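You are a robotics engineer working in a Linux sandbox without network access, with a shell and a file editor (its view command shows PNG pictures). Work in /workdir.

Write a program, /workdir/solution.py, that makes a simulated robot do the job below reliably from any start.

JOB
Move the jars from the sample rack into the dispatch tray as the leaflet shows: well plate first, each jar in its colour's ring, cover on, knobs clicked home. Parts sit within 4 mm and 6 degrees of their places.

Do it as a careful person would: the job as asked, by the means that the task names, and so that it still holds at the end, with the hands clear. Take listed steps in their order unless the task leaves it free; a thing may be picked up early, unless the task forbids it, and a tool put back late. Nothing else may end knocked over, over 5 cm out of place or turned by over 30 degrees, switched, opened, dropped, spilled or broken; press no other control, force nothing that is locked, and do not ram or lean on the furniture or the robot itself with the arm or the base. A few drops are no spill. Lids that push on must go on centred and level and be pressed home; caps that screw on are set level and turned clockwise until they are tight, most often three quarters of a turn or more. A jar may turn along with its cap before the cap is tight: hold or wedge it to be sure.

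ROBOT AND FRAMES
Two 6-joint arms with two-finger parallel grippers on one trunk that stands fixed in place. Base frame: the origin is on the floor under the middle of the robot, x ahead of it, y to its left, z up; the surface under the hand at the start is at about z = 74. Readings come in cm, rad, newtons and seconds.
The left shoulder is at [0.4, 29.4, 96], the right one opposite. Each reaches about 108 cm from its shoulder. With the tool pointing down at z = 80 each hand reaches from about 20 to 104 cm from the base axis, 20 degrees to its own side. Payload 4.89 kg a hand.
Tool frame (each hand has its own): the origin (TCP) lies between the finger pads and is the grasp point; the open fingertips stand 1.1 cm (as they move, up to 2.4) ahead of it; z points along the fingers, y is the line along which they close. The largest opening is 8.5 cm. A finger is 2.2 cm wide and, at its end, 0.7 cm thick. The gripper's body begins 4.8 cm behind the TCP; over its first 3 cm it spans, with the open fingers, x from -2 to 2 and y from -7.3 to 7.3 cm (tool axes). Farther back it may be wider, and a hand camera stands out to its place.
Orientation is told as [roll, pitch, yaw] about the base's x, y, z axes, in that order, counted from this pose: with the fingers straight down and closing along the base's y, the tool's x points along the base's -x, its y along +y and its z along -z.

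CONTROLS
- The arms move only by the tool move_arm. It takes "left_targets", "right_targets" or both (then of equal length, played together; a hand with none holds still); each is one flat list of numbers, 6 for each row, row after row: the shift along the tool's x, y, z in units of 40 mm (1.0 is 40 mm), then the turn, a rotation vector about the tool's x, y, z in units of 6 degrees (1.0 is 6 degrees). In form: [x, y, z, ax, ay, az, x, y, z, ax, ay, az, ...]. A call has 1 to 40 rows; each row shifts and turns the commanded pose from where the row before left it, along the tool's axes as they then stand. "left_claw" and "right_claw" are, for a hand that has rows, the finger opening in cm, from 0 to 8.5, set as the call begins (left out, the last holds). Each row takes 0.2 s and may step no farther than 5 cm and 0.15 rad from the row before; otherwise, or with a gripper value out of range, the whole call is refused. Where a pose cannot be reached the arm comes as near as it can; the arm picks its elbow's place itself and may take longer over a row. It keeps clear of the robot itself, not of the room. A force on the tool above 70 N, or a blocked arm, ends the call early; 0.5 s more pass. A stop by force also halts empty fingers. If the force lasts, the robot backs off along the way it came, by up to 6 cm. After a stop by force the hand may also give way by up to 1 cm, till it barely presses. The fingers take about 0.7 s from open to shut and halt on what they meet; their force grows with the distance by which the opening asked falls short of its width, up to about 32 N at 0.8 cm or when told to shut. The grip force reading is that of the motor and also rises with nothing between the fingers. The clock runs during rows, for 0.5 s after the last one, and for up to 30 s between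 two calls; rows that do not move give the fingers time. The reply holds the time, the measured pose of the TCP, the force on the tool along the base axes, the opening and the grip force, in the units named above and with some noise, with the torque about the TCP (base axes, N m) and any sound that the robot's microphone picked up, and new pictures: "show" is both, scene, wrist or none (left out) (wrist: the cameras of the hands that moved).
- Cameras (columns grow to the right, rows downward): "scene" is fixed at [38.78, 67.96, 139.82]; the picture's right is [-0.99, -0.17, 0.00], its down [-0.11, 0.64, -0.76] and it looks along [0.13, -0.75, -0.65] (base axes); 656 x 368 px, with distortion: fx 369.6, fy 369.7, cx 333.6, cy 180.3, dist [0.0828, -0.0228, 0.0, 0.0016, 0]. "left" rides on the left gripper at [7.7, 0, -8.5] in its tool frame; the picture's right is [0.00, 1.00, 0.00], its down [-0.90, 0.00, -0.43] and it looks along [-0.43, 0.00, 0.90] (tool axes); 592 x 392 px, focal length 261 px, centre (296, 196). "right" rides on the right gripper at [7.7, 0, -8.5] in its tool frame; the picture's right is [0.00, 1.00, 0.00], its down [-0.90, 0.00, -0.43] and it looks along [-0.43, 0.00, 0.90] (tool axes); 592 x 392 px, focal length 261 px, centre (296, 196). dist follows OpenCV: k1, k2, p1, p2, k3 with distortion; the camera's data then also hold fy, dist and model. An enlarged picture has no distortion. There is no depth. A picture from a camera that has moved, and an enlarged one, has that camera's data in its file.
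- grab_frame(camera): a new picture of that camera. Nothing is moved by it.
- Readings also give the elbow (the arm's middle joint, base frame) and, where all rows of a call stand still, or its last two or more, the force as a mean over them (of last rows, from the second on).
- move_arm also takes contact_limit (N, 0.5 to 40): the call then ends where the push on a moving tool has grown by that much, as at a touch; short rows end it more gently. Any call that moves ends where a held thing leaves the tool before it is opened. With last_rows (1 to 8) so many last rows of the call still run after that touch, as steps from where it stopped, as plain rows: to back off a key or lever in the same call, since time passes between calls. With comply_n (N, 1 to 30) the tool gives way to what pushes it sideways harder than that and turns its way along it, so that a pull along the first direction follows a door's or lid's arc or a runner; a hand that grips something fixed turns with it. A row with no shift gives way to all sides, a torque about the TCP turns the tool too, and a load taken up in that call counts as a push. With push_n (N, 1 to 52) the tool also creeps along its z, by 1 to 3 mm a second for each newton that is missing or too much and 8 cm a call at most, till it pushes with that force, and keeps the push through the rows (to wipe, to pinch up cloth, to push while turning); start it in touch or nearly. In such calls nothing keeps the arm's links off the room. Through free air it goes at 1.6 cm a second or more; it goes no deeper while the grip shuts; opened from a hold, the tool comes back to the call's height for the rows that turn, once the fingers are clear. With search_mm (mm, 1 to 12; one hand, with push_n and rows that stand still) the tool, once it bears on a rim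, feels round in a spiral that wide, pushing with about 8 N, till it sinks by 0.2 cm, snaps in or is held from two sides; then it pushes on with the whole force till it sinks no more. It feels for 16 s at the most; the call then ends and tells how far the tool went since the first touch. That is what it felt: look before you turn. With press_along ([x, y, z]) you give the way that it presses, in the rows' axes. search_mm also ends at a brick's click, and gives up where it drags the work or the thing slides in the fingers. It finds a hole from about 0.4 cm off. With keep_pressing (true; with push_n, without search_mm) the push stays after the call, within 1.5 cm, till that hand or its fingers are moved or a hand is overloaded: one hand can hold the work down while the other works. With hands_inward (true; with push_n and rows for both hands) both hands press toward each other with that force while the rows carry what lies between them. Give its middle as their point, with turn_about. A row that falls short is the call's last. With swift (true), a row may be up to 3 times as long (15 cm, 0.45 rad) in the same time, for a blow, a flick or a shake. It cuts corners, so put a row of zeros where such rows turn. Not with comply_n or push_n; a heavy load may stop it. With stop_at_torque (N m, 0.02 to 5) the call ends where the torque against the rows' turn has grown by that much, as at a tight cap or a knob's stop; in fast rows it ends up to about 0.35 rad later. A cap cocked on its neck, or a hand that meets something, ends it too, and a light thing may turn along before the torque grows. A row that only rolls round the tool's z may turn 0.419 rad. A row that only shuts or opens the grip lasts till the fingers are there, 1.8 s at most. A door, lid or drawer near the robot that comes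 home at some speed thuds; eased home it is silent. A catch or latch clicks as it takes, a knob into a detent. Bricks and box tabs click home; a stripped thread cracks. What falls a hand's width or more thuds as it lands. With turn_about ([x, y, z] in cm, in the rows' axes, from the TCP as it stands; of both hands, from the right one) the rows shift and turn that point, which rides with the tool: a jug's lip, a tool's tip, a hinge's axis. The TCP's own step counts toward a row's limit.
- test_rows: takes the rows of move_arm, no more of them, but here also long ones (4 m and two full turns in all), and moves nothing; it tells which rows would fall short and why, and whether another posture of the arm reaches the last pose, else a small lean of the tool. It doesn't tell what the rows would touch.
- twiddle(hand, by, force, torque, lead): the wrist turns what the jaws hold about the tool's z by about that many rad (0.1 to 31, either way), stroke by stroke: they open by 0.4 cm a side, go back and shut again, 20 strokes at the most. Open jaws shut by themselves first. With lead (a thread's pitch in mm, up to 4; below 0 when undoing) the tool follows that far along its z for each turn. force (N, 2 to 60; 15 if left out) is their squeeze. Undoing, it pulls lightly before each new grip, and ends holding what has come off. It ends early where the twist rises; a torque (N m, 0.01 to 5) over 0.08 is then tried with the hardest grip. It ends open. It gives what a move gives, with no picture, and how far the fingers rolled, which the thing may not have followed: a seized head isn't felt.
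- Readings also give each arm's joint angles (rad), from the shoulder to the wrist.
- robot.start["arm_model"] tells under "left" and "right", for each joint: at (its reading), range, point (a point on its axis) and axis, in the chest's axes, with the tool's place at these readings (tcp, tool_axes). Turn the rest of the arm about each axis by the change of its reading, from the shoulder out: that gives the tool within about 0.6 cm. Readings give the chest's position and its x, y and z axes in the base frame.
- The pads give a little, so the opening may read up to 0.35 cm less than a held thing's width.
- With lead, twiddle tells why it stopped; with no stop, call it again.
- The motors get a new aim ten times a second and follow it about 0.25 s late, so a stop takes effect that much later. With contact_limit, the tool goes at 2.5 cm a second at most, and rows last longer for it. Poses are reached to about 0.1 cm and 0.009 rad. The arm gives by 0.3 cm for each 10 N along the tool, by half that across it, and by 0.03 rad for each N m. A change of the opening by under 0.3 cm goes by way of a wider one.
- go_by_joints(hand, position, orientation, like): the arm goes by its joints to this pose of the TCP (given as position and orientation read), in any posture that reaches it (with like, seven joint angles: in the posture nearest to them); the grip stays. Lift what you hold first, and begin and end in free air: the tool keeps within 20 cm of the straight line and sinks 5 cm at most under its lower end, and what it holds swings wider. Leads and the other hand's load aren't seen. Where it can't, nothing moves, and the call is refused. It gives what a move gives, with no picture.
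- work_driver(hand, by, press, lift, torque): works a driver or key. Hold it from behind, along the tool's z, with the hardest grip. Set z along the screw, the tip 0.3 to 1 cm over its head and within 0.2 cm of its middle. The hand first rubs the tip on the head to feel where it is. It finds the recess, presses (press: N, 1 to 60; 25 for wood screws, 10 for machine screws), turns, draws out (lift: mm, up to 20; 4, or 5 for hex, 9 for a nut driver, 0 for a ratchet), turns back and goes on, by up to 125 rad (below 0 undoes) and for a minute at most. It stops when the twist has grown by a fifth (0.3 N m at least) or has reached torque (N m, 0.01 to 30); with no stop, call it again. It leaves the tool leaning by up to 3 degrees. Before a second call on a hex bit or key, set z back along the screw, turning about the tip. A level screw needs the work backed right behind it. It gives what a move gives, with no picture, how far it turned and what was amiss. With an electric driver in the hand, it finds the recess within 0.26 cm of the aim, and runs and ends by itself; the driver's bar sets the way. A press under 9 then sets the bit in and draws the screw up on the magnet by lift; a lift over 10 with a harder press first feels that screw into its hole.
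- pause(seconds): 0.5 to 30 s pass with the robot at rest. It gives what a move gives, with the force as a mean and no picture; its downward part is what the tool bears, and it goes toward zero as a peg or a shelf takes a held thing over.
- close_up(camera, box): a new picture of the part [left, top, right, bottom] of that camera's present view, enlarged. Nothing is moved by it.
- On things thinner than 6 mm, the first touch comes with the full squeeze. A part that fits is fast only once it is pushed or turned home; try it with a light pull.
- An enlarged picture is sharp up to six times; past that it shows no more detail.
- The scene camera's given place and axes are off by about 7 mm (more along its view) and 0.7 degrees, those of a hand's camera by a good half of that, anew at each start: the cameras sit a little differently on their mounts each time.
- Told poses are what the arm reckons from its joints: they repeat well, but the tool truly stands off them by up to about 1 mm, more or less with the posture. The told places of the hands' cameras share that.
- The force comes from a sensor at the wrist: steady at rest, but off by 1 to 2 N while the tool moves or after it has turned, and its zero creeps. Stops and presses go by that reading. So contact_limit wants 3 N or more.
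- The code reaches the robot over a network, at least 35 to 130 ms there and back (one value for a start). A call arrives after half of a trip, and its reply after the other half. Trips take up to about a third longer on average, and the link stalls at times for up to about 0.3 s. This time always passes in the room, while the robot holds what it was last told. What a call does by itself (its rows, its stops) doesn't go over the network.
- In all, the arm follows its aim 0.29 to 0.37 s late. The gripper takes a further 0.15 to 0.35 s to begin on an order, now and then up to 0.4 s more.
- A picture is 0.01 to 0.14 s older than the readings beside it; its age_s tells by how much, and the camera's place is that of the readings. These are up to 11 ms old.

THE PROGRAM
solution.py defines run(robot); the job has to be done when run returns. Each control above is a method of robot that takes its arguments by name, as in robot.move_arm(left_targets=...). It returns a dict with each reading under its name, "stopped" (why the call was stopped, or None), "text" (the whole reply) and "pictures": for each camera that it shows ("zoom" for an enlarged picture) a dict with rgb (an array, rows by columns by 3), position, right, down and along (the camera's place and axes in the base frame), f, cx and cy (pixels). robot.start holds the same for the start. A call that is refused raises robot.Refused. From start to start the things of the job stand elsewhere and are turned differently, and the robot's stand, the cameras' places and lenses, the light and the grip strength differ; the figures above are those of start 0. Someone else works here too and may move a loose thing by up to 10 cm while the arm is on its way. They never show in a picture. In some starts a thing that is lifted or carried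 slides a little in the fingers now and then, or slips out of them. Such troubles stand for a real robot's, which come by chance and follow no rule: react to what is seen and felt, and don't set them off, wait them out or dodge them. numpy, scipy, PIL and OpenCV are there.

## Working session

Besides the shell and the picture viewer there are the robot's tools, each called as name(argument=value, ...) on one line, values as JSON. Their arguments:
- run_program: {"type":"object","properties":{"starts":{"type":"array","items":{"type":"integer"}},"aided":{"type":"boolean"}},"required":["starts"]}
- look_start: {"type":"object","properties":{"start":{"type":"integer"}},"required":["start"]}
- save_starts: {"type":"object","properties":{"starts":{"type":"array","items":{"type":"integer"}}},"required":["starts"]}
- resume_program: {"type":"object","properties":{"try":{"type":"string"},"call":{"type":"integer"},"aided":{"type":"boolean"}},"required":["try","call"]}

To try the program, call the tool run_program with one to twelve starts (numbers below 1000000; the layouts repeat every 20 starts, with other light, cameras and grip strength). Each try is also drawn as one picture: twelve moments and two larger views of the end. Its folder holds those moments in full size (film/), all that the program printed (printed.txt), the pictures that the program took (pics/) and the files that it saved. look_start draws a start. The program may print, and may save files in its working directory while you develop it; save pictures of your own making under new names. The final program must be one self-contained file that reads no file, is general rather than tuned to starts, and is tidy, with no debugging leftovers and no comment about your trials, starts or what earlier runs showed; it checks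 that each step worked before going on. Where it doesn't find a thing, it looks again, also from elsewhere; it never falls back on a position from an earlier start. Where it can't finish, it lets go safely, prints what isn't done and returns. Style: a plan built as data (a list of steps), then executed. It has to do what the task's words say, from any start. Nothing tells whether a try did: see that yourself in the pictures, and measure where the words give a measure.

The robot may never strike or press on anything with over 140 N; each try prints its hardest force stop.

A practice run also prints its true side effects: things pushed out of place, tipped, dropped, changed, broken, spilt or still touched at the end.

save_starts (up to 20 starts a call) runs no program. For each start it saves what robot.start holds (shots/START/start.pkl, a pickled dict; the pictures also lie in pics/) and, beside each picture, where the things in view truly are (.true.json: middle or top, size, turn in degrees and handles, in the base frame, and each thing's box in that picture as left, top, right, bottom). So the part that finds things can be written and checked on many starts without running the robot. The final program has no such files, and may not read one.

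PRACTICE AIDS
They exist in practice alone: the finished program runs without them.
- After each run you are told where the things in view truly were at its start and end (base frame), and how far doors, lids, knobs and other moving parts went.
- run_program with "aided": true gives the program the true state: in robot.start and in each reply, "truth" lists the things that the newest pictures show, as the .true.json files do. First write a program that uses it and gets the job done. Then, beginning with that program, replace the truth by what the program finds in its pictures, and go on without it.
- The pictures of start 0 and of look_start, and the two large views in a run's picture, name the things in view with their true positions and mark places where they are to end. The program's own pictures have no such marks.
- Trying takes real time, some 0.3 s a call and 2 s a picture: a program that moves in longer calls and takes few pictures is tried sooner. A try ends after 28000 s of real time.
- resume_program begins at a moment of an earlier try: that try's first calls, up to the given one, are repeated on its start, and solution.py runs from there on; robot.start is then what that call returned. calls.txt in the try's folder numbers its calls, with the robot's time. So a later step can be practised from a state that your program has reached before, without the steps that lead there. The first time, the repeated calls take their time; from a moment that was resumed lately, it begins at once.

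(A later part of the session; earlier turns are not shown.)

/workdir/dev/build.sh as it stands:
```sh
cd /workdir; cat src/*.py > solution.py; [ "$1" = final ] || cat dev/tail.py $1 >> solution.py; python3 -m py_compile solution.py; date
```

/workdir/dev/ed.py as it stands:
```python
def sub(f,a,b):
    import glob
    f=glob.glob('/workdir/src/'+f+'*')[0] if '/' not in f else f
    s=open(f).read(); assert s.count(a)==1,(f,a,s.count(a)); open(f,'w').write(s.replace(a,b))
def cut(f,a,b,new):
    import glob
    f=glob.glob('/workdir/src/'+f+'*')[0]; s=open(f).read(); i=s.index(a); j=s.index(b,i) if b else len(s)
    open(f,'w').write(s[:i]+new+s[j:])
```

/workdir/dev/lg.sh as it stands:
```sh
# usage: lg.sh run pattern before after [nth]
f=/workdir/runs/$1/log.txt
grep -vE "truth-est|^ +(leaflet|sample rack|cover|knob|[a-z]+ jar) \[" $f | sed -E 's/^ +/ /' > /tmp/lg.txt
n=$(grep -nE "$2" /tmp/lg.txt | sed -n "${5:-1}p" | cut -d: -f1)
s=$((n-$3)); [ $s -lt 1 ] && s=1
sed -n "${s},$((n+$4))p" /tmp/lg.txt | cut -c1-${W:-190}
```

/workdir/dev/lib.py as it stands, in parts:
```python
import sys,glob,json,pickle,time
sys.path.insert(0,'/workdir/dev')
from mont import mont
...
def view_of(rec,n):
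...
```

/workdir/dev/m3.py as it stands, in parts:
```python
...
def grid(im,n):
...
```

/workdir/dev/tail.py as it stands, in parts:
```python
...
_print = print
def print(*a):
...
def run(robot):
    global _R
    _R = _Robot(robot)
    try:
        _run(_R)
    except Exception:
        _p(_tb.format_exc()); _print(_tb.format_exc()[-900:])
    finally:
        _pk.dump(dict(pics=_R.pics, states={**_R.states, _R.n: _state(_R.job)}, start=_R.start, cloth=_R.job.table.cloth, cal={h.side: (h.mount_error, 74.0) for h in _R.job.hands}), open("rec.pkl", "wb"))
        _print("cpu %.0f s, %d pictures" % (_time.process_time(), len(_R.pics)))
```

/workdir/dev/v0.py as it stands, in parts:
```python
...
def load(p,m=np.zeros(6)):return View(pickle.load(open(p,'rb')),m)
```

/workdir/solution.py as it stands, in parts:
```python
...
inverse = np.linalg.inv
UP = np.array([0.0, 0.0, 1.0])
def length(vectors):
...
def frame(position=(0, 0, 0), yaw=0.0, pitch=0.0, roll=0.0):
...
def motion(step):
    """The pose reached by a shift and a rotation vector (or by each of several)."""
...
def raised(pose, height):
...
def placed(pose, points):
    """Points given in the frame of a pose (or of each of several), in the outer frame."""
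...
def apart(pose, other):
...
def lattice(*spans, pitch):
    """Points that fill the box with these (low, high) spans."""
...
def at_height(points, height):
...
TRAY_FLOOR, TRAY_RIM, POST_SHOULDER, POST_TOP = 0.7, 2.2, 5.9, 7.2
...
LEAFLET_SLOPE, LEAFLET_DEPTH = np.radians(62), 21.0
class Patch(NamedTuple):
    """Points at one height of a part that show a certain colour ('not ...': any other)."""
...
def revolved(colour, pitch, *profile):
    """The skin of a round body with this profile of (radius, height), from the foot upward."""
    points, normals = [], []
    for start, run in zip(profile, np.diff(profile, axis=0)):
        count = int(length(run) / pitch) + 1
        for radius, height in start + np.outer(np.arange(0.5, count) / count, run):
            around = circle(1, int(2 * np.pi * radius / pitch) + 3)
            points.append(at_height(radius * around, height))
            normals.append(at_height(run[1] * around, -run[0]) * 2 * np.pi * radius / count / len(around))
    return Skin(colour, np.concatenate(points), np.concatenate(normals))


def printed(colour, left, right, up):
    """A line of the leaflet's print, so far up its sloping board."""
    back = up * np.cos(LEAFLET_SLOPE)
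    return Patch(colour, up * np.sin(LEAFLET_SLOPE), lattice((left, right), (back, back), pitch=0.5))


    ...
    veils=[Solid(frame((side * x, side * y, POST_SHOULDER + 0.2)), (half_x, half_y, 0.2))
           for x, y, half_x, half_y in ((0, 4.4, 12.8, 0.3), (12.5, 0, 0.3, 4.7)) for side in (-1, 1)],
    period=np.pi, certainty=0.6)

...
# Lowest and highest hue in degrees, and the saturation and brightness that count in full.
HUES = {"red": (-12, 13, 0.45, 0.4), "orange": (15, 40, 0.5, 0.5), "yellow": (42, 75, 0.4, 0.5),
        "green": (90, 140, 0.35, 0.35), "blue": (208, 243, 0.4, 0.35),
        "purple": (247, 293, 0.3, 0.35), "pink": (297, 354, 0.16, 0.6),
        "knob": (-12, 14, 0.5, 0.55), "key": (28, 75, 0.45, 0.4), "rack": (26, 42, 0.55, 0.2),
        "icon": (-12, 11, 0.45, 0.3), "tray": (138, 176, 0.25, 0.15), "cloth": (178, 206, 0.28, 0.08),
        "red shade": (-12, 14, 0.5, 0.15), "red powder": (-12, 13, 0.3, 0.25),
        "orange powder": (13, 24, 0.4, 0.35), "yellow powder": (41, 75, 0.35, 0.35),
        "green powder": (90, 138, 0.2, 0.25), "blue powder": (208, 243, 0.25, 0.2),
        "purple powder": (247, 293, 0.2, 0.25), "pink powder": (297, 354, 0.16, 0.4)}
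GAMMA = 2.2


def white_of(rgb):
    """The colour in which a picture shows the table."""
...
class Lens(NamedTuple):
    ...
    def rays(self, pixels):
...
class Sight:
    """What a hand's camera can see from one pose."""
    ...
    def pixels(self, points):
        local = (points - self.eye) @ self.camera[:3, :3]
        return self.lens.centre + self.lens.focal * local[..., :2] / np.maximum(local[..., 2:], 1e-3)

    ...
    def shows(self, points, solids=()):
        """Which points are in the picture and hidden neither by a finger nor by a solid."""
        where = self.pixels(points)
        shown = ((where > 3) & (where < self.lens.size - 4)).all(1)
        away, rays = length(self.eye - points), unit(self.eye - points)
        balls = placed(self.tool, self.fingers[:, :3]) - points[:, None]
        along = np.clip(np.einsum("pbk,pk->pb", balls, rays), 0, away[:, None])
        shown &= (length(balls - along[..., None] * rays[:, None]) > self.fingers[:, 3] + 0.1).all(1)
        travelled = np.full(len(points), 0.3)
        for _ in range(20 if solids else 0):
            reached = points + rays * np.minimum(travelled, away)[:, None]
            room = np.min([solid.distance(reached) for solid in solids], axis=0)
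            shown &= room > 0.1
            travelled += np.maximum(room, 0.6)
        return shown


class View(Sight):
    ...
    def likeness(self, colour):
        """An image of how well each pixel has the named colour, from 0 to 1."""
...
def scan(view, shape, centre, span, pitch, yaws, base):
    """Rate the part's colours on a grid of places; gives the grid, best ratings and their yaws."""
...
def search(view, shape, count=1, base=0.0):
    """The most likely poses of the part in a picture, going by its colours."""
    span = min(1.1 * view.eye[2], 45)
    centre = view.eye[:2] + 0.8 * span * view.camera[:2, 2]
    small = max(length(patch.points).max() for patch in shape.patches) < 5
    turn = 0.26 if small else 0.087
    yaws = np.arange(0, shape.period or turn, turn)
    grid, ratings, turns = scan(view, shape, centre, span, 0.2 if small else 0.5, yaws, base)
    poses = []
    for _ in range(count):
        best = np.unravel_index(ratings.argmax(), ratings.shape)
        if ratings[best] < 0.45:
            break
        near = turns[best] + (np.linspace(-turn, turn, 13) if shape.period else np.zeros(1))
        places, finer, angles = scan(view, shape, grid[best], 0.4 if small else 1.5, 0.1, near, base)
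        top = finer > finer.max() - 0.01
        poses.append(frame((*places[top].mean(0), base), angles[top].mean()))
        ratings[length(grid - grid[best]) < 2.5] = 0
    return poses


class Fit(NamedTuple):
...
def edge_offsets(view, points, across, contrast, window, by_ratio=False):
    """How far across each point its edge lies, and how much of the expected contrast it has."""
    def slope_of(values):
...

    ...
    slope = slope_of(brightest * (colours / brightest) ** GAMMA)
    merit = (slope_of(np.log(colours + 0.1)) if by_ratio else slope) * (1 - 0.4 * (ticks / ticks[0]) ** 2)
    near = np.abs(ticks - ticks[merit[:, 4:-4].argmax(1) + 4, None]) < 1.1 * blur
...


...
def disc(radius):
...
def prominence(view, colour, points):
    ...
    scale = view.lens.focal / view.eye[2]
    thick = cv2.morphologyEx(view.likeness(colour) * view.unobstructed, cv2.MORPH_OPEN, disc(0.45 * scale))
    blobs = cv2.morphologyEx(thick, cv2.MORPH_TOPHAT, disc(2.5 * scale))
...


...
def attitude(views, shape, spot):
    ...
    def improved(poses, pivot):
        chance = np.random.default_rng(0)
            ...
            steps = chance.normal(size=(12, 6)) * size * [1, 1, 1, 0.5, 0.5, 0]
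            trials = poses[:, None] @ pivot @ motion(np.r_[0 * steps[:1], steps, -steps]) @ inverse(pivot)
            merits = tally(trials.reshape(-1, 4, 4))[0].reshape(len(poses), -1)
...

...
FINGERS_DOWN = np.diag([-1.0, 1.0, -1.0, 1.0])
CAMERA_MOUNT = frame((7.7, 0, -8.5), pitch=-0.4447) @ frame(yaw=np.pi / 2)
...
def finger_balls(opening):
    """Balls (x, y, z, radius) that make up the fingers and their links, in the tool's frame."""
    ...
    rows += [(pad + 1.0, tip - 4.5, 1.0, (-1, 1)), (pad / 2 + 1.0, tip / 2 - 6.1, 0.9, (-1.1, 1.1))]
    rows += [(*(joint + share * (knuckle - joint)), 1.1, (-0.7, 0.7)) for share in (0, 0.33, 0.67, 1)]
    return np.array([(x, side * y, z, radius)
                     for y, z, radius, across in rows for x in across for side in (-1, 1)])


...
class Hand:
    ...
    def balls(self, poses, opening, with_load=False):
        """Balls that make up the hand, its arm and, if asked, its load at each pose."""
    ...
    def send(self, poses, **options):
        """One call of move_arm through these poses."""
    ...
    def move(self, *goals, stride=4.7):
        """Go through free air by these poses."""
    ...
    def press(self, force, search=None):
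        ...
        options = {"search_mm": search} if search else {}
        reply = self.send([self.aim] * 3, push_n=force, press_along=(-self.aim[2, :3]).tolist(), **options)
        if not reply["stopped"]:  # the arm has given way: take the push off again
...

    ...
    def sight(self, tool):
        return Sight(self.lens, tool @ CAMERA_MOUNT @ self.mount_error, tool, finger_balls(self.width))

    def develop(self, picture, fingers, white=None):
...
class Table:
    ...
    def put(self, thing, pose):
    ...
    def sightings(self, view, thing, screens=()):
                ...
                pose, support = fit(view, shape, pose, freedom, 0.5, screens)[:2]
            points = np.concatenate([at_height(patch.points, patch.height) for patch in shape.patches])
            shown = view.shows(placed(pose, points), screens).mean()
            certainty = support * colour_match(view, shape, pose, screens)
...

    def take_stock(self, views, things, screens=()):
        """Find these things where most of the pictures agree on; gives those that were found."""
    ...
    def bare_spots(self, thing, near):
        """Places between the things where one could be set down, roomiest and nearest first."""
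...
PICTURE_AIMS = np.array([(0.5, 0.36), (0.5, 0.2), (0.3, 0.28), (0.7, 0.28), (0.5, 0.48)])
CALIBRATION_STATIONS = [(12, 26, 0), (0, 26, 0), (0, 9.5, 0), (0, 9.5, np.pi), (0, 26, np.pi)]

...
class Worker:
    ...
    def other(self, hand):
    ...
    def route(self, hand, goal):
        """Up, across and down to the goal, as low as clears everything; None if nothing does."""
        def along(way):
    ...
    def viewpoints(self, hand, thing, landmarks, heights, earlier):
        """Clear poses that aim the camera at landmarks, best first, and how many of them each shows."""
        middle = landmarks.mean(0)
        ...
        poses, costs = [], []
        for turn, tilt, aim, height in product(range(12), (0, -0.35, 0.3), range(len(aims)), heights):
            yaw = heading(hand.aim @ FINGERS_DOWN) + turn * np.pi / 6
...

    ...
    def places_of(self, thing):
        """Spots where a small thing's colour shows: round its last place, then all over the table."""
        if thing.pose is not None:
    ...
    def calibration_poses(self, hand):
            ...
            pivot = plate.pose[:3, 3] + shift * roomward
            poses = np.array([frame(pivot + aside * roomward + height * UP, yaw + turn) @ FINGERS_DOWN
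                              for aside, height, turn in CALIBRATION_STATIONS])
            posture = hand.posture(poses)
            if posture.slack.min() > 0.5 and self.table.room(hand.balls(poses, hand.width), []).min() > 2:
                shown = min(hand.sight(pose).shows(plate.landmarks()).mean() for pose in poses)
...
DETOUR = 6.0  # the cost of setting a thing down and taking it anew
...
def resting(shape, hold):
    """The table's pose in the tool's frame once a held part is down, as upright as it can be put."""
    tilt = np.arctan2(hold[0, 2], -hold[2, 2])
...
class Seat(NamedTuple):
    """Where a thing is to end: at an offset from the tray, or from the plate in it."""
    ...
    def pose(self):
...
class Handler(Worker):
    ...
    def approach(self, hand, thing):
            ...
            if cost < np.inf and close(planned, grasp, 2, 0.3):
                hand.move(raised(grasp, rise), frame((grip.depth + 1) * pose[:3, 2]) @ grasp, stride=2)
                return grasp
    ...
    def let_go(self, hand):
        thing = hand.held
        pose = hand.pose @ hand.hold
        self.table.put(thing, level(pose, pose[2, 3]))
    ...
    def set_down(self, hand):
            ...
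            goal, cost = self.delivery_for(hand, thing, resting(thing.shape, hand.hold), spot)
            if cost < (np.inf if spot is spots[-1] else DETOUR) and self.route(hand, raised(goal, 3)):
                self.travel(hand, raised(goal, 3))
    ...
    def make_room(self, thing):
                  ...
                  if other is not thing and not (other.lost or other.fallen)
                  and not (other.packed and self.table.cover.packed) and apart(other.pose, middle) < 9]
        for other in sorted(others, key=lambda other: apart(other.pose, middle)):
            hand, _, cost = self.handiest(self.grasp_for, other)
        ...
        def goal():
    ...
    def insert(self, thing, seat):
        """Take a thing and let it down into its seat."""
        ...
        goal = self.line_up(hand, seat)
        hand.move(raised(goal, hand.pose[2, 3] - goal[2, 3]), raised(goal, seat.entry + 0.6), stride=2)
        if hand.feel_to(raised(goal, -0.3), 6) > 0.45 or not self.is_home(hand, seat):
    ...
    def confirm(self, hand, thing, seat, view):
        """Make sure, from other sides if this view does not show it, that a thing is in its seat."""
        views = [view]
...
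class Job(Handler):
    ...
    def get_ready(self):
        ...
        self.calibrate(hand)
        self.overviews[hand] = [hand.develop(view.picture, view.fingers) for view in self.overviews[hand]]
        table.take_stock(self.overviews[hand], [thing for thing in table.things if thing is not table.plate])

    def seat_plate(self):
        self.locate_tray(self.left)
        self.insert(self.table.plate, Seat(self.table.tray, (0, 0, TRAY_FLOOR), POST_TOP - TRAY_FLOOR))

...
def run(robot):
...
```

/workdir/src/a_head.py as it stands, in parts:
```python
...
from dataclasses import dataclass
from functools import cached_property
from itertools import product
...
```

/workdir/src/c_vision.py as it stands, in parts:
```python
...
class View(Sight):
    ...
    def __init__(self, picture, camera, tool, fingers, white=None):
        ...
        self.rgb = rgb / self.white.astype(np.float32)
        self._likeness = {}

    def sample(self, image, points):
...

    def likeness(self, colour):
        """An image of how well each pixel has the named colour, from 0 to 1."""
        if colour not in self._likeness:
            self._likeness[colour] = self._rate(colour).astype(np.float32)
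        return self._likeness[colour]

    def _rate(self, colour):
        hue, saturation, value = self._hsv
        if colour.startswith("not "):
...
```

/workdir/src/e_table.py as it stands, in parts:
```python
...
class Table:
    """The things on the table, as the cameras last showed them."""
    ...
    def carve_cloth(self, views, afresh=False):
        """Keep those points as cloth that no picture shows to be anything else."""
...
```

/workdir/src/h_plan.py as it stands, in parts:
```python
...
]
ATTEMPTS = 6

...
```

```bash
cd /workdir && cp solution.py /tmp/before.py && cat > /tmp/e4.py <<'EOF'
import sys; sys.path.insert(0,'/workdir/dev')
from ed import *
sub('b_','''            normals.append(at_height(run[1] * around, -run[0]) * 2 * np.pi * radius / count / len(around))''',
'''            arc = 2 * np.pi * radius / len(around)
            normals.append(at_height(run[1] * around, -run[0]) * arc / count)''')
sub('b_','''    back = up * np.cos(LEAFLET_SLOPE)
    return Patch(colour, up * np.sin(LEAFLET_SLOPE), lattice((left, right), (back, back), pitch=0.5))''',
'''    back, height = up * np.cos(LEAFLET_SLOPE), up * np.sin(LEAFLET_SLOPE)
    return Patch(colour, height, lattice((left, right), (back, back), pitch=0.5))''')
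sub('b_','''((0, 4.4, 12.8, 0.3), (12.5, 0, 0.3, 4.7)) for side in (-1, 1)],''','''((0, 4.4, 12.8, 0.3), (12.5, 0, 0.3, 4.7))
           for side in (-1, 1)],''')
cut('c_','HUES = {','GAMMA','''HUES = {
    "red": (-12, 13, 0.45, 0.4), "red powder": (-12, 13, 0.3, 0.25),
    "orange": (15, 40, 0.5, 0.5), "orange powder": (13, 24, 0.4, 0.35),
    "yellow": (42, 75, 0.4, 0.5), "yellow powder": (41, 75, 0.35, 0.35),
    "green": (90, 140, 0.35, 0.35), "green powder": (90, 138, 0.2, 0.25),
    "blue": (208, 243, 0.4, 0.35), "blue powder": (208, 243, 0.25, 0.2),
    "purple": (247, 293, 0.3, 0.35), "purple powder": (247, 293, 0.2, 0.25),
    "pink": (297, 354, 0.16, 0.6), "pink powder": (297, 354, 0.16, 0.4),
    "knob": (-12, 14, 0.5, 0.55), "red shade": (-12, 14, 0.5, 0.15),
    "tray": (138, 176, 0.25, 0.15), "key": (28, 75, 0.45, 0.4), "rack": (26, 42, 0.55, 0.2),
    "icon": (-12, 11, 0.45, 0.3), "cloth": (178, 206, 0.28, 0.08),
}
''')
sub('c_','''        return self.lens.centre + self.lens.focal * local[..., :2] / np.maximum(local[..., 2:], 1e-3)''',
'''        depth = np.maximum(local[..., 2:], 1e-3)
        return self.lens.centre + self.lens.focal * local[..., :2] / depth''')
sub('c_','''        shown &= (length(balls - along[..., None] * rays[:, None]) > self.fingers[:, 3] + 0.1).all(1)''',
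'''        passing = length(balls - along[..., None] * rays[:, None])
        shown &= (passing > self.fingers[:, 3] + 0.1).all(1)''')
sub('c_','''        places, finer, angles = scan(view, shape, grid[best], 0.4 if small else 1.5, 0.1, near, base)''',
'''        reach = 0.4 if small else 1.5
        places, finer, angles = scan(view, shape, grid[best], reach, 0.1, near, base)''')
sub('c_','''    merit = (slope_of(np.log(colours + 0.1)) if by_ratio else slope) * (1 - 0.4 * (ticks / ticks[0]) ** 2)''',
'''    nearness = 1 - 0.4 * (ticks / ticks[0]) ** 2
    merit = (slope_of(np.log(colours + 0.1)) if by_ratio else slope) * nearness''')
sub('c_','''    thick = cv2.morphologyEx(view.likeness(colour) * view.unobstructed, cv2.MORPH_OPEN, disc(0.45 * scale))''',
'''    coloured = view.likeness(colour) * view.unobstructed
    thick = cv2.morphologyEx(coloured, cv2.MORPH_OPEN, disc(0.45 * scale))''')
sub('c_','''            trials = poses[:, None] @ pivot @ motion(np.r_[0 * steps[:1], steps, -steps]) @ inverse(pivot)''',
'''            changes = pivot @ motion(np.r_[np.zeros((1, 6)), steps, -steps]) @ inverse(pivot)
            trials = poses[:, None] @ changes''')
sub('d_','''(-0.7, 0.7)) for share in (0, 0.33, 0.67, 1)]''','''(-0.7, 0.7))
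             for share in (0, 0.33, 0.67, 1)]''')
sub('d_','''        reply = self.send([self.aim] * 3, push_n=force, press_along=(-self.aim[2, :3]).tolist(), **options)''',
'''        down = (-self.aim[2, :3]).tolist()
        reply = self.send([self.aim] * 3, push_n=force, press_along=down, **options)''')
sub('d_','''        return Sight(self.lens, tool @ CAMERA_MOUNT @ self.mount_error, tool, finger_balls(self.width))''',
'''        camera = tool @ CAMERA_MOUNT @ self.mount_error
        return Sight(self.lens, camera, tool, finger_balls(self.width))''')
sub('e_','''            points = np.concatenate([at_height(patch.points, patch.height) for patch in shape.patches])
            shown = view.shows(placed(pose, points), screens).mean()''',
'''            points = [at_height(patch.points, patch.height) for patch in shape.patches]
            shown = view.shows(placed(pose, np.concatenate(points)), screens).mean()''')
sub('f_','''"""Clear poses that aim the camera at landmarks, best first, and how many of them each shows."""''',
'''"""Clear poses that aim the camera at landmarks, best first, and the share each shows."""''')
sub('f_','''        for turn, tilt, aim, height in product(range(12), (0, -0.35, 0.3), range(len(aims)), heights):''',
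'''        for turn, tilt, aim, height in product(range(12), PICTURE_TILTS, range(len(aims)), heights):''')
sub('f_','''CALIBRATION_STATIONS = ''','''PICTURE_TILTS = (0, -0.35, 0.3)
CALIBRATION_STATIONS = ''')
sub('f_','''"""Spots where a small thing's colour shows: round its last place, then all over the table."""''',
'''"""Spots where a small thing's colour shows: round its last place, then anywhere."""''')
sub('f_','''            poses = np.array([frame(pivot + aside * roomward + height * UP, yaw + turn) @ FINGERS_DOWN
                              for aside, height, turn in CALIBRATION_STATIONS])
            posture = hand.posture(poses)
            if posture.slack.min() > 0.5 and self.table.room(hand.balls(poses, hand.width), []).min() > 2:''',
'''            poses = np.array([frame(pivot + aside * roomward + height * UP, yaw + turn)
                              for aside, height, turn in CALIBRATION_STATIONS]) @ FINGERS_DOWN
            posture, room = hand.posture(poses), self.table.room(hand.balls(poses, hand.width), [])
            if posture.slack.min() > 0.5 and room.min() > 2:''')
sub('g_','''"""The table's pose in the tool's frame once a held part is down, as upright as it can be put."""''',
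'''"""The table's pose in the tool's frame once a held part is down, as upright as may be."""''')
sub('g_','''                hand.move(raised(grasp, rise), frame((grip.depth + 1) * pose[:3, 2]) @ grasp, stride=2)''',
'''                poised = frame((grip.depth + 1) * pose[:3, 2]) @ grasp
                hand.move(raised(grasp, rise), poised, stride=2)''')
sub('g_','''        thing = hand.held
        spots = self.table.bare_spots(thing, hand.pose) if thing in self.table.small else [thing.home]''',
'''        table, thing = self.table, hand.held
        spots = table.bare_spots(thing, hand.pose) if thing in table.small else [thing.home]''')
sub('g_','''            if cost < (np.inf if spot is spots[-1] else DETOUR) and self.route(hand, raised(goal, 3)):''',
'''            limit = np.inf if spot is spots[-1] else DETOUR
            if cost < limit and self.route(hand, raised(goal, 3)):''')
sub('g_','''                  and not (other.packed and self.table.cover.packed) and apart(other.pose, middle) < 9]''',
'''                  and not (other.packed and self.table.cover.packed)
                  and apart(other.pose, middle) < 9]''')
sub('g_','''        hand.move(raised(goal, hand.pose[2, 3] - goal[2, 3]), raised(goal, seat.entry + 0.6), stride=2)''',
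'''        above = raised(goal, hand.pose[2, 3] - goal[2, 3])
        hand.move(above, raised(goal, seat.entry + 0.6), stride=2)''')
sub('g_','''"""Make sure, from other sides if this view does not show it, that a thing is in its seat."""''',
'''"""Make sure, from other sides too if need be, that a thing is in its seat."""''')
sub('g_','''        self.overviews[hand] = [hand.develop(view.picture, view.fingers) for view in self.overviews[hand]]
        table.take_stock(self.overviews[hand], [thing for thing in table.things if thing is not table.plate])''',
'''        views = [hand.develop(view.picture, view.fingers) for view in self.overviews[hand]]
        self.overviews[hand] = views
        table.take_stock(views, [thing for thing in table.things if thing is not table.plate])''')
sub('g_','''        self.insert(self.table.plate, Seat(self.table.tray, (0, 0, TRAY_FLOOR), POST_TOP - TRAY_FLOOR))''',
'''        seat = Seat(self.table.tray, (0, 0, TRAY_FLOOR), POST_TOP - TRAY_FLOOR)
        self.insert(self.table.plate, seat)''')
EOF
python3 /tmp/e4.py; bash dev/build.sh; awk 'length>100{print FILENAME": "FNR": "length": "$0}' src/*.py; grep -n -B3 -A2 '^# -----' solution.py | head -70
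```

```text
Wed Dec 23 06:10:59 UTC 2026
21-    """A step did not go as it should."""
22-
23-
24:# ---------------------------------------------------------------- geometry
25-
26-inverse = np.linalg.inv
--
117-    return np.concatenate([points, np.full(points.shape[:-1] + (1,), float(height))], -1)
118-
119-
120:# ---------------------------------------------------------------- the parts
121-# Each part's frame lies in the middle of its foot, with x along its length.
122-
--
344-               revolved(colour, 0.3, (1.35, JAR_TOP), (0, JAR_TOP))))
345-
346-
347:# ---------------------------------------------------------------- seeing
348-
349-# Lowest and highest hue in degrees, and the saturation and brightness that count in full.
--
702-    return poses[merits.argmax()], shares[merits.argmax()]
703-
704-
705:# ---------------------------------------------------------------- the hands
706-
707-FINGERS_DOWN = np.diag([-1.0, 1.0, -1.0, 1.0])
--
916-        return self.develop(picture, sight.fingers, self.white)
917-
918-
919:# ---------------------------------------------------------------- what stands on the table
920-
921-@dataclass(eq=False)
--
1077-        self.cloth = points[votes >= afresh]
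1078-
1079-
1080:# ---------------------------------------------------------------- getting about and looking
1081-
1082-SURVEY_HEIGHT = 34.0
--
1345-        plate.pose = plate.pose @ frame((*solution.x[6:8], 0), solution.x[8])
1346-
1347-
1348:# ---------------------------------------------------------------- taking and placing
1349-
1350-DETOUR = 6.0  # the cost of setting a thing down and taking it anew
--
1671-        raise Trouble(f"the {thing.name} is not seen in its place")
1672-
1673-
1674:# ---------------------------------------------------------------- the steps
1675-
1676-class Job(Handler):
--
1732-            self.park(hand)
1733-
1734-
1735:# ---------------------------------------------------------------- the plan
1736-
1737-class Step(NamedTuple):
```

run_program(starts=[53,63,64,65,66,68,70,78,79,61], aided=true)

```text
start 53: the simulator could not run this start; take another

start 63: the program ran to its end; ended at 525 s after 264 calls; force stops 0; side effects: none; picture: runs/023_start63/film.png
truly, at the start (base frame, cm): dispatch tray middle [52.5, 18.0, 77.6], turned -90.0 degrees; well plate middle [59.4, 41.4, 74.7], turned 3.0 degrees; red powder jar middle [38.7, 16.6, 76.6], turned -108.0 degrees; orange powder jar middle [62.4, -16.0, 76.6], turned 169.0 degrees; yellow powder jar middle [70.3, -1.0, 77.0], turned -1.0 degrees; green powder jar middle [33.3, -0.3, 76.6], turned -103.0 degrees; blue powder jar middle [81.9, -7.9, 76.6], turned 127.0 degrees; purple powder jar middle [49.9, -13.9, 76.6], turned -66.0 degrees; pink powder jar middle [41.2, -6.8, 76.6], turned 4.0 degrees; black powder jar middle [39.9, 6.0, 76.6], turned -125.0 degrees; jar cover middle [68.3, 19.1, 75.3], turned -95.0 degrees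; press knob middle [35.4, -9.1, 74.9], turned -93.0 degrees; press knob middle [41.4, -0.6, 74.9], turned 46.0 degrees; teal t-shirt middle [56.9, -28.6, 78.6], its own corners (two of the hem, then the upper outer ends) [[66.7, -32.9, 74.2], [63.5, -31.0, 74.1], [66.5, -24.6, 77.1], [66.5, -26.1, 74.4]], the middle of its top edge [51.0, -26.5, 81.9], 12% lying open; sample rack middle [62.0, -3.4, 74.8], turned -2.0 degrees; leaflet middle [86.4, 19.9, 87.3], turned -88.0 degrees
truly, at the end (base frame, cm): dispatch tray middle [52.5, 18.0, 77.6], turned -90.0 degrees; well plate middle [52.6, 18.0, 75.4], turned -90.0 degrees; red powder jar middle [55.4, 25.8, 77.3], turned -37.0 degrees; orange powder jar middle [55.4, 20.6, 77.3], turned -166.0 degrees; yellow powder jar middle [55.4, 15.3, 77.3], turned 13.0 degrees; green powder jar middle [55.4, 10.2, 77.3], turned -118.0 degrees; blue powder jar middle [49.9, 25.6, 77.3], turned -143.0 degrees; purple powder jar middle [50.1, 20.5, 77.3], turned -37.0 degrees; pink powder jar middle [49.9, 15.4, 77.3], turned -11.0 degrees; black powder jar middle [50.0, 10.1, 77.3], turned -90.0 degrees; jar cover middle [52.6, 17.9, 81.2], turned -90.0 degrees; press knob middle [52.5, 29.9, 81.2], turned -43.0 degrees; press knob middle [52.5, 6.1, 81.2], turned 95.0 degrees; teal t-shirt middle [56.9, -28.6, 78.6], its own corners (two of the hem, then the upper outer ends) [[66.7, -32.9, 74.2], [63.5, -31.0, 74.1], [66.5, -24.6, 77.1], [66.5, -26.1, 74.4]], the middle of its top edge [51.0, -26.5, 81.9], 12% lying open
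truly, parts that move: door lever turns from 0 (shut) to 40 (open) degrees: -0 at the start, -0 to -0 on the way, -0 at the end
The tray is packed.
cpu 135 s, 101 pictures

start 64: the simulator could not run this start; take another

start 65: the program ran to its end; ended at 526 s after 263 calls; force stops 0; side effects: none; picture: runs/023_start65/film.png
truly, at the start (base frame, cm): dispatch tray middle [52.2, 16.2, 77.6], turned -92.0 degrees; well plate middle [54.3, 43.3, 74.7], turned 1.0 degrees; red powder jar middle [57.9, -2.1, 77.0], turned -45.0 degrees; orange powder jar middle [28.1, 0.6, 76.6], turned 37.0 degrees; yellow powder jar middle [68.9, -2.1, 77.0], turned 1.0 degrees; green powder jar middle [52.4, -7.6, 77.0], turned -160.0 degrees; blue powder jar middle [64.5, -14.6, 76.6], turned -20.0 degrees; purple powder jar middle [29.5, -8.2, 76.6], turned 118.0 degrees; pink powder jar middle [57.9, -7.6, 77.0], turned -137.0 degrees; black powder jar middle [79.4, -10.2, 76.6], turned -149.0 degrees; jar cover middle [66.1, 18.2, 75.3], turned -92.0 degrees; press knob middle [41.1, -5.2, 74.9], turned 156.0 degrees; press knob middle [39.0, 9.8, 74.9], turned 161.0 degrees; teal t-shirt middle [56.9, -28.6, 78.6], its own corners (two of the hem, then the upper outer ends) [[66.7, -32.9, 74.2], [63.5, -31.0, 74.1], [66.6, -24.6, 77.1], [66.5, -26.0, 74.4]], the middle of its top edge [51.0, -26.4, 81.9], 12% lying open; sample rack middle [60.7, -4.9, 74.8], turned 0.0 degrees; leaflet middle [85.3, 17.4, 87.3], turned -94.0 degrees
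truly, at the end (base frame, cm): dispatch tray middle [52.1, 16.3, 77.6], turned -92.0 degrees; well plate middle [52.2, 16.4, 75.4], turned -92.0 degrees; red powder jar middle [55.2, 24.1, 77.3], turned -22.0 degrees; orange powder jar middle [55.0, 18.8, 77.3], turned 15.0 degrees; yellow powder jar middle [54.8, 13.6, 77.3], turned 13.0 degrees; green powder jar middle [54.7, 8.4, 77.3], turned -102.0 degrees; blue powder jar middle [49.7, 24.2, 77.3], turned -92.0 degrees; purple powder jar middle [49.7, 19.1, 77.3], turned 165.0 degrees; pink powder jar middle [49.5, 13.9, 77.3], turned -113.0 degrees; black powder jar middle [49.2, 8.6, 77.3], turned -82.0 degrees; jar cover middle [52.2, 16.3, 81.2], turned -92.0 degrees; press knob middle [52.4, 28.2, 81.2], turned -157.0 degrees; press knob middle [51.7, 4.4, 81.2], turned 164.0 degrees; teal t-shirt middle [56.9, -28.6, 78.6], its own corners (two of the hem, then the upper outer ends) [[66.7, -32.9, 74.2], [63.5, -31.0, 74.1], [66.6, -24.6, 77.1], [66.5, -26.0, 74.4]], the middle of its top edge [51.0, -26.4, 81.9], 12% lying open
The tray is packed.
cpu 135 s, 100 pictures

start 66: the simulator could not run this start; take another

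start 68: the simulator could not run this start; take another

start 70: the simulator could not run this start; take another

start 78: the simulator could not run this start; take another

start 79: the program ran to its end; ended at 547 s after 266 calls; force stops 0; side effects: none; picture: runs/023_start79/film.png
truly, at the start (base frame, cm): dispatch tray middle [57.9, 20.0, 77.6], turned -92.0 degrees; well plate middle [53.7, 43.6, 74.7], turned -1.0 degrees; red powder jar middle [39.8, 20.4, 76.6], turned -52.0 degrees; orange powder jar middle [71.5, -15.0, 76.6], turned -75.0 degrees; yellow powder jar middle [81.4, -14.3, 76.6], turned 88.0 degrees; green powder jar middle [62.2, -12.6, 76.6], turned 134.0 degrees; blue powder jar middle [82.6, -7.7, 76.6], turned 96.0 degrees; purple powder jar middle [69.3, -2.2, 77.0], turned -22.0 degrees; pink powder jar middle [39.2, 4.9, 76.6], turned -149.0 degrees; black powder jar middle [46.1, -1.0, 76.6], turned -42.0 degrees; jar cover middle [72.7, 16.6, 75.3], turned -94.0 degrees; press knob middle [46.7, 5.2, 74.9], turned 114.0 degrees; press knob middle [48.4, -9.5, 74.9], turned 107.0 degrees; teal t-shirt middle [61.9, -28.6, 78.6], its own corners (two of the hem, then the upper outer ends) [[71.7, -32.9, 74.2], [68.5, -31.0, 74.1], [71.5, -24.6, 77.1], [71.5, -26.1, 74.4]], the middle of its top edge [56.0, -26.5, 81.9], 12% lying open; sample rack middle [66.5, -5.0, 74.8], turned 0.0 degrees; leaflet middle [91.5, 19.2, 87.3], turned -92.0 degrees
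truly, at the end (base frame, cm): dispatch tray middle [57.9, 20.3, 77.6], turned -92.0 degrees; well plate middle [57.9, 20.3, 75.4], turned -92.0 degrees; red powder jar middle [60.8, 28.1, 77.3], turned -139.0 degrees; orange powder jar middle [60.7, 22.8, 77.3], turned -76.0 degrees; yellow powder jar middle [60.4, 17.5, 77.3], turned 91.0 degrees; green powder jar middle [60.3, 12.4, 77.3], turned 122.0 degrees; blue powder jar middle [55.3, 28.3, 77.3], turned -165.0 degrees; purple powder jar middle [55.1, 23.1, 77.3], turned 8.0 degrees; pink powder jar middle [55.1, 17.8, 77.3], turned -125.0 degrees; black powder jar middle [54.9, 12.6, 77.3], turned -18.0 degrees; jar cover middle [58.0, 20.2, 81.2], turned -92.0 degrees; press knob middle [58.3, 32.2, 81.2], turned 153.0 degrees; press knob middle [57.5, 8.4, 81.2], turned -69.0 degrees
The tray is packed.
cpu 118 s, 102 pictures

start 61: the program ran to its end; ended at 511 s after 264 calls; force stops 0; side effects: none; picture: runs/023_start61/film.png
truly, at the start (base frame, cm): dispatch tray middle [63.3, 23.2, 77.6], turned -87.0 degrees; well plate middle [65.8, 47.7, 74.7], turned 5.0 degrees; red powder jar middle [49.1, 27.5, 76.6], turned 174.0 degrees; orange powder jar middle [56.1, -8.5, 76.6], turned -38.0 degrees; yellow powder jar middle [79.8, 2.8, 77.0], turned 1.0 degrees; green powder jar middle [86.8, 2.0, 76.6], turned -131.0 degrees; blue powder jar middle [76.0, -9.1, 76.6], turned 58.0 degrees; purple powder jar middle [94.2, -6.1, 76.6], turned -21.0 degrees; pink powder jar middle [50.7, 14.6, 76.6], turned 95.0 degrees; black powder jar middle [42.8, 5.2, 76.6], turned -61.0 degrees; jar cover middle [77.5, 23.0, 75.3], turned -90.0 degrees; press knob middle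 [48.3, 4.6, 74.9], turned -75.0 degrees; press knob middle [47.3, -9.4, 74.9], turned -142.0 degrees; teal t-shirt middle [66.9, -23.6, 78.6], its own corners (two of the hem, then the upper outer ends) [[76.7, -27.9, 74.2], [73.5, -26.0, 74.1], [76.5, -19.6, 77.1], [76.5, -21.1, 74.4]], the middle of its top edge [61.0, -21.5, 81.9], 12% lying open; sample rack middle [71.5, 0.0, 74.8], turned 0.0 degrees
truly, at the end (base frame, cm): dispatch tray middle [63.3, 23.2, 77.6], turned -87.0 degrees; well plate middle [63.5, 23.1, 75.4], turned -87.0 degrees; red powder jar middle [65.9, 30.9, 77.3], turned 176.0 degrees; orange powder jar middle [66.2, 25.8, 77.3], turned -35.0 degrees; yellow powder jar middle [66.4, 20.6, 77.3], turned -51.0 degrees; green powder jar middle [66.6, 15.4, 77.3], turned -73.0 degrees; blue powder jar middle [60.5, 30.7, 77.3], turned 175.0 degrees; purple powder jar middle [60.7, 25.6, 77.3], turned 2.0 degrees; pink powder jar middle [61.0, 20.3, 77.3], turned 118.0 degrees; black powder jar middle [61.2, 15.1, 77.3], turned -73.0 degrees; jar cover middle [63.4, 23.1, 81.2], turned -88.0 degrees; press knob middle [62.8, 35.1, 81.2], turned -12.0 degrees; press knob middle [63.9, 11.3, 81.2], turned -174.0 degrees
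The tray is packed.
cpu 127 s, 99 pictures
```

```bash
cd /workdir; ls -d runs/023*; ls runs/023_start53 runs/023_start64 2>&1 | head; free -g; nproc; df -h /workdir /tmp | cat; du -sh runs; du -sh runs/023_start61/*
```

```text
runs/023_start53
runs/023_start61
runs/023_start63
runs/023_start64
runs/023_start65
runs/023_start66
runs/023_start68
runs/023_start70
runs/023_start78
runs/023_start79
runs/023_start53:
log.txt
pics
printed.txt
solution.py

runs/023_start64:
log.txt
pics
printed.txt
               total        used        free      shared  buff/cache   available
Mem:               3           0           3           0           0           3
Swap:              0           0           0
2
Filesystem      Size  Used Avail Use% Mounted on
/dev/vda        252G  4.1G   78G   5% /
/dev/vda        252G  4.1G   78G   5% /
2.5G	runs
8.0K	runs/023_start61/calls.txt
2.8M	runs/023_start61/film
1.4M	runs/023_start61/film.png
88K	runs/023_start61/log.txt
36M	runs/023_start61/pics
4.0K	runs/023_start61/printed.txt
37M	runs/023_start61/rec.pkl
92K	runs/023_start61/solution.py
```

```bash
cd /workdir/runs && for s in 53 64 66 68 70 78; do echo "== $s: $(wc -l < 023_start$s/log.txt) $(stat -c %y 023_start$s/log.txt)"; tail -n 2 023_start$s/log.txt | cut -c1-200; cat 023_start$s/printed.txt | tail -3; done; for s in 61 63 65 79; do stat -c %y 023_start$s/log.txt; done; dmesg 2>/dev/null | tail -5
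```

```text
== 53: 844 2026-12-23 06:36:31.621531928 +0000
      bestfit view#244 Fit([63.26 35.73 6.39 | r0.1 p0.3 y23.8] sup 0.93 shown 0.88 doubt 0.064) moved [-0.107  0.086 -0.034  0.001  0.005  0.   ]
   hold [-0.089  0.001  2.79 ] [-0.017 -0.021 -1.   ] width 2.17
== 64: 846 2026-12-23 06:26:16.465559554 +0000
              TRUE teal t-shirt [56.9, -23.6, 78.6] yaw None tilt None in tool [-43.16  -3.66   5.09]
        > take_stock ((view#244),(knob))
== 66: 805 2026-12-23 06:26:01.965560205 +0000
          fit view#238 Fit([67.26 7.83 0.22 | r-1.2 p-0.3 y90.8] sup 1.00 shown 1.00 doubt 0.054) moved [ 1.184  0.025 -1.74   0.424 -0.206 -0.024]
          fit view#238 Fit([67.26 7.83 0.22 | r-1.2 p-0.2 y90.7] sup 1.00 shown 1.00 doubt 0.054) moved [ 1.184 -1.343 -1.098 -0.472 -0.196  0.069]
While trying to set the well plate into the tray: the well plate has left the fingers.
While trying to set the well plate into the tray: the left arm was stopped: stopped in row 1 (left hand): the 
While trying to put the cover on: the cover has left the fingers.
== 68: 715 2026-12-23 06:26:09.525559865 +0000
  > let_go (right)
      #222 t453.6 right 2 {'right_claw': 8.5} [52.49, 19.77, 82.26] [-0.003, 0.0, -0.016] F [-0.2, 0.9, 0.1] w 8.53 0.1  
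== 70: 860 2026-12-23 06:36:31.561531931 +0000
        #246 t467.1 left 6 {'contact_limit': 5} [41.56, 20.44, 76.76] [0.0, -0.002, 0.52] F [0.4, 0.0, -0.1] w 3.59 0.1  
        fit view#247 Fit([41.52 20.44 0.03 | r-0.0 p0.0 y-0.0] sup 0.90 shown 1.00 doubt 0.046) moved [ 0.005  0.027  0.003 -0.    -0.     0.   ]
== 78: 752 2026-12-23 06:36:31.413531937 +0000
    < grasp_for (left,knob) -> ([47.50 -5.39 2.73 | r0.0 p0.0 y-85.0],0.07)
    < grasp_for (right,knob) -> ([47.50 -5.39 2.73 | r0.0 p0.0 y10.0],0.06)
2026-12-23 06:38:25.437526817 +0000
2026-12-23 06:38:23.581526900 +0000
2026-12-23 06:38:39.161526200 +0000
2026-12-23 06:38:26.301526778 +0000
```

```bash
cd /workdir && cat > /tmp/e5.py <<'EOF'
import sys; sys.path.insert(0,'/workdir/dev')
from ed import *
sub('a_','from functools import cached_property','from functools import cached_property, lru_cache')
sub('c_','''        self._likeness = {}
''','')
sub('c_','''    def likeness(self, colour):
        """An image of how well each pixel has the named colour, from 0 to 1."""
        if colour not in self._likeness:
            self._likeness[colour] = self._rate(colour).astype(np.float32)
        return self._likeness[colour]

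    def _rate(self, colour):
''','''    @lru_cache(maxsize=10)
    def likeness(self, colour):
        """An image of how well each pixel has the named colour, from 0 to 1."""
''')
sub('/workdir/dev/tail.py','''_print("cpu %.0f s, %d pictures" % (_time.process_time(), len(_R.pics)))''','''import resource; _print("cpu %.0f s, %d pictures, %d MB" % (_time.process_time(), len(_R.pics), resource.getrusage(resource.RUSAGE_SELF).ru_maxrss / 1024))''')
EOF
cat > dev/mem.py <<'EOF'
from lib import *
import resource
rss=lambda: resource.getrusage(resource.RUSAGE_SELF).ru_maxrss/1024
rec=pickle.load(open('/workdir/runs/023_start61/rec.pkl','rb'))
rec['pics']=[p for p in rec['pics'] if 'overview' in p['by']]
for p in rec['pics']: p['rgb']=cv2.imdecode(p['png'],cv2.IMREAD_COLOR)
print(rss()); t=time.process_time()
vs=[view_of(rec,p['n']) for p in rec['pics']]
T=Table(); f=T.take_stock(vs,T.things); T.carve_cloth(vs,True); print(len(vs),len(f),rss(),time.process_time()-t)
print({c:vs[0].likeness(c).dtype for c in ['red','not red','smoke','white','ink','black']}, np.__version__)
EOF
cd dev; python3 mem.py; python3 /tmp/e5.py; python3 mem.py; grep -nE "^==|PRINT|^ *! " ../runs/023_start66/log.txt | cut -c1-200
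```

```text
132.24609375
8 15 410.67578125 34.00771996100001
{'red': dtype('float32'), 'not red': dtype('float32'), 'smoke': dtype('float32'), 'white': dtype('float32'), 'ink': dtype('float32'), 'black': dtype('float32')} 2.3.5
132.43359375
8 15 209.84765625 34.249484958
{'red': dtype('float32'), 'not red': dtype('float32'), 'smoke': dtype('float32'), 'white': dtype('float32'), 'ink': dtype('float32'), 'black': dtype('float32')} 2.3.5
1:== find the tray and the well plate
65:== set the well plate into the tray
93:    ! pick the well plate has left the fingers
94:  ! fetch the well plate has left the fingers
95:! insert the well plate has left the fingers
96:PRINT While trying to set the well plate into the tray: the well plate has left the fingers.
100:  ! look_at the left arm was stopped: stopped in row 1 (left hand): the held thing left the tool; the commanded pose is now the measured one
101:! locate_tray the left arm was stopped: stopped in row 1 (left hand): the held thing left the tool; the commanded pose is now the measured one
102:PRINT While trying to set the well plate into the tray: the left arm was stopped: stopped in row 1 (left hand): the held thing left the tool; the commanded pose is now the measured one.
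214:== find the jars and the knobs
252:== set the red jar into its ring
304:== set the orange jar into its ring
354:== set the yellow jar into its ring
407:== set the green jar into its ring
458:== set the blue jar into its ring
506:== set the purple jar into its ring
558:== set the pink jar into its ring
614:== set the black jar into its ring
666:== see every jar in its ring
711:== put the cover on
747:  ! line_up the cover has left the fingers
748:! insert the cover has left the fingers
749:PRINT While trying to put the cover on: the cover has left the fingers.
```

```bash
cd /workdir && W=230 bash dev/lg.sh 023_start66 "the well plate has left" 12 16; echo ......; W=230 bash dev/lg.sh 023_start66 "the cover has left" 12 60 | grep -v "^ fit view#238"
```

```text
 #27 t86.0 left 19  [60.05, 31.85, 83.47] [0.0, 0.002, -0.904] F [-0.4, -1.4, 2.1] w 6.51 0.1  
 fit view#28 Fit([59.99 31.86 0.00 | r-0.0 p-0.0 y-7.6] sup 1.00 shown 0.95 doubt 0.010) moved [ 0.004 -0.013  0.    -0.    -0.     0.   ]
 bestfit view#28 Fit([59.99 31.86 0.00 | r-0.0 p-0.0 y-7.6] sup 1.00 shown 0.95 doubt 0.010) moved [ 0.004 -0.013  0.    -0.    -0.     0.   ]
 < grasp_for (left,well plate) -> ([59.99 31.86 2.42 | r0.0 p-0.0 y-51.5],0.04)
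 #29 t88.0 left 6  [60.03, 31.82, 78.55] [0.0, 0.002, -0.904] F [-0.8, -1.1, 1.9] w 6.51 0.0  
 < approach  -> [59.99 31.86 2.42 | r0.0 p-0.0 y-51.5]
 #30 t89.9 left 6 {'contact_limit': 5} [60.07, 31.81, 76.39] [0.0, 0.001, -0.895] F [0.0, 0.4, -0.4] w 6.51 0.1  
 fit view#31 Fit([59.96 31.90 0.02 | r-0.0 p-0.0 y-7.7] sup 0.98 shown 0.76 doubt 0.009) moved [-0.031  0.04   0.016 -0.     0.    -0.   ]
 #32 t91.7 left 2 {'left_claw': 3.5} [59.98, 31.81, 76.38] [0.0, 0.0, -0.895] F [0.3, -0.3, -0.2] w 4.55 40.3  
 TRUE well plate [59.9, 31.8, 74.7] yaw -8.0 tilt 0 in tool [ 0.04 -0.07  1.68]
 #33 t93.4 left 5  [60.02, 31.81, 78.9] [0.0, 0.0, -0.895] F [0.0, 0.0, -0.7] w 3.53 0.1  
 TRUE well plate [60.0, 31.9, 74.7] yaw -7.0 tilt 0 in tool [0.08 0.04 4.2 ]
 ! pick the well plate has left the fingers
 ! fetch the well plate has left the fingers
! insert the well plate has left the fingers
PRINT While trying to set the well plate into the tray: the well plate has left the fingers.
> locate_tray (left)
 > look_at (left,dispatch tray)
 #34 t94.2 left 13  [60.02, 31.81, 78.88] [-0.002, 0.001, -0.895] F [0.1, 0.4, -0.5] w 3.53 0.1 STOP stopped in row 1 (left hand): the held thing left the tool 
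 ! look_at the left arm was stopped: stopped in row 1 (left hand): the held thing left the tool; the commanded pose is now the measured one
! locate_tray the left arm was stopped: stopped in row 1 (left hand): the held thing left the tool; the commanded pose is now the measured one
PRINT While trying to set the well plate into the tray: the left arm was stopped: stopped in row 1 (left hand): the held thing left the tool; the commanded pose is now the measured one.
> locate_tray (left)
 > look_at (left,dispatch tray)
 #35 t97.7 left 13  [55.53, 6.06, 91.47] [0.004, -0.002, -0.368] F [0.2, 1.0, -1.1] w 3.53 0.0  
 TRUE sample rack [61.5, -15.0, 74.8] yaw 0.0 tilt 0 in tool [-13.11 -17.57  16.63]
 < look_at  -> view#36
 fit view#36 Fit([53.92 6.52 0.00 | r0.0 p-0.0 y-92.6] sup 0.98 shown 0.98 doubt 0.021) moved [ 0.001  0.016  0.     0.    -0.    -0.   ]
 bestfit view#36 Fit([53.92 6.52 0.00 | r0.0 p-0.0 y-92.6] sup 0.98 shown 0.98 doubt 0.021) moved [ 0.001  0.016  0.     0.    -0.    -0.   ]
......
 < grasp_for (right,cover) -> ([67.53 8.02 2.35 | r-0.0 p-0.0 y0.1],0.10)
 #228 t451.0 right 6  [67.49, 8.0, 79.23] [0.002, -0.002, 0.0] F [-1.0, 1.4, 1.0] w 8.5 0.2  
 < approach  -> [67.53 8.02 2.35 | r-0.0 p-0.0 y0.1]
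 #229 t453.3 right 8 {'contact_limit': 5} [67.5, 8.01, 76.38] [0.002, -0.002, 0.0] F [-0.2, -0.4, 0.1] w 8.5 0.2  
 fit view#230 Fit([67.49 8.00 0.01 | r-0.0 p0.0 y90.1] sup 1.00 shown 0.88 doubt 0.015) moved [-0.016  0.046  0.015 -0.     0.    -0.   ]
 #231 t455.1 right 2 {'right_claw': 5.8} [67.49, 8.01, 76.41] [0.002, -0.002, -0.002] F [-0.1, 0.2, -0.4] w 7.0 39.5  
 #232 t457.0 right 5  [67.48, 8.01, 78.86] [0.002, -0.002, 0.0] F [-1.5, 0.4, -1.7] w 7.0 39.4  
 TRUE jar cover [67.5, 8.0, 77.7] yaw -90.0 tilt 0 in tool [-0.02 -0.01  1.16]
 < fetch  -> right
 > line_up (right)
 #233 t460.0 right 11  [60.13, 7.15, 85.78] [0.003, -0.005, -0.021] F [-0.6, -0.5, 0.3] w 5.84 0.1 STOP stopped in row 8 (right hand): the held thing left the tool 
 TRUE jar cover [67.2, 7.9, 75.3] yaw -89.0 tilt 0 in tool [-7.    0.87 10.52]
 ! line_up the cover has left the fingers
! insert the cover has left the fingers
PRINT While trying to put the cover on: the cover has left the fingers.
> locate_tray (left)
 > look_at (left,dispatch tray)
 #234 t466.2 right 26  [36.19, -55.96, 107.96] [0.0, -0.003, -0.002] F [-0.4, -0.2, -0.8] w 5.84 0.1  
 TRUE teal t-shirt [56.9, -38.6, 78.6] yaw None tilt None in tool [-20.59  17.4   29.42]
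 #235 t471.1 left 20  [53.92, 6.81, 99.69] [0.0, -0.005, -1.044] F [-0.9, 0.7, 0.2] w 5.04 0.1  
 TRUE sample rack [61.5, -15.0, 74.8] yaw 0.0 tilt 0 in tool [-22.54  -4.41  25.  ]
 TRUE leaflet [86.6, 12.7, 87.3] yaw -92.0 tilt 0 in tool [-11.28  31.21  12.45]
 < look_at  -> view#236
 fit view#236 Fit([53.95 6.49 0.00 | r0.0 p-0.0 y-92.6] sup 0.98 shown 0.95 doubt 0.027) moved [ 0.039 -0.049  0.     0.    -0.     0.   ]
 bestfit view#236 Fit([53.95 6.49 0.00 | r0.0 p-0.0 y-92.6] sup 0.98 shown 0.95 doubt 0.027) moved [ 0.039 -0.049  0.     0.    -0.     0.   ]
 fit view#236 Fit([54.07 6.45 0.70 | r-0.0 p-0.0 y-92.6] sup 0.94 shown 0.66 doubt 0.021) moved [-0.001  0.002  0.    -0.     0.    -0.   ]
 bestfit view#236 Fit([54.07 6.45 0.70 | r-0.0 p-0.0 y-92.6] sup 0.94 shown 0.66 doubt 0.021) moved [-0.001  0.002  0.    -0.     0.    -0.   ]
< locate_tray  -> view#236
> insert (cover)
 > fetch (cover)
 > retrieve (cover)
 > find_leaning (cover)
 > look_at (left,cover,(38,32),())
 #237 t474.4 left 9  [58.88, 7.91, 104.64] [-0.003, -0.005, -0.524] F [-0.8, 0.5, -1.1] w 5.04 0.0  
 < look_at  -> view#238
```

```bash
cd /workdir && sed -i 's/^ATTEMPTS = 6/ATTEMPTS = 8/' src/h_plan.py && bash dev/build.sh
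```

```text
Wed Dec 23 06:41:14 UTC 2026
```

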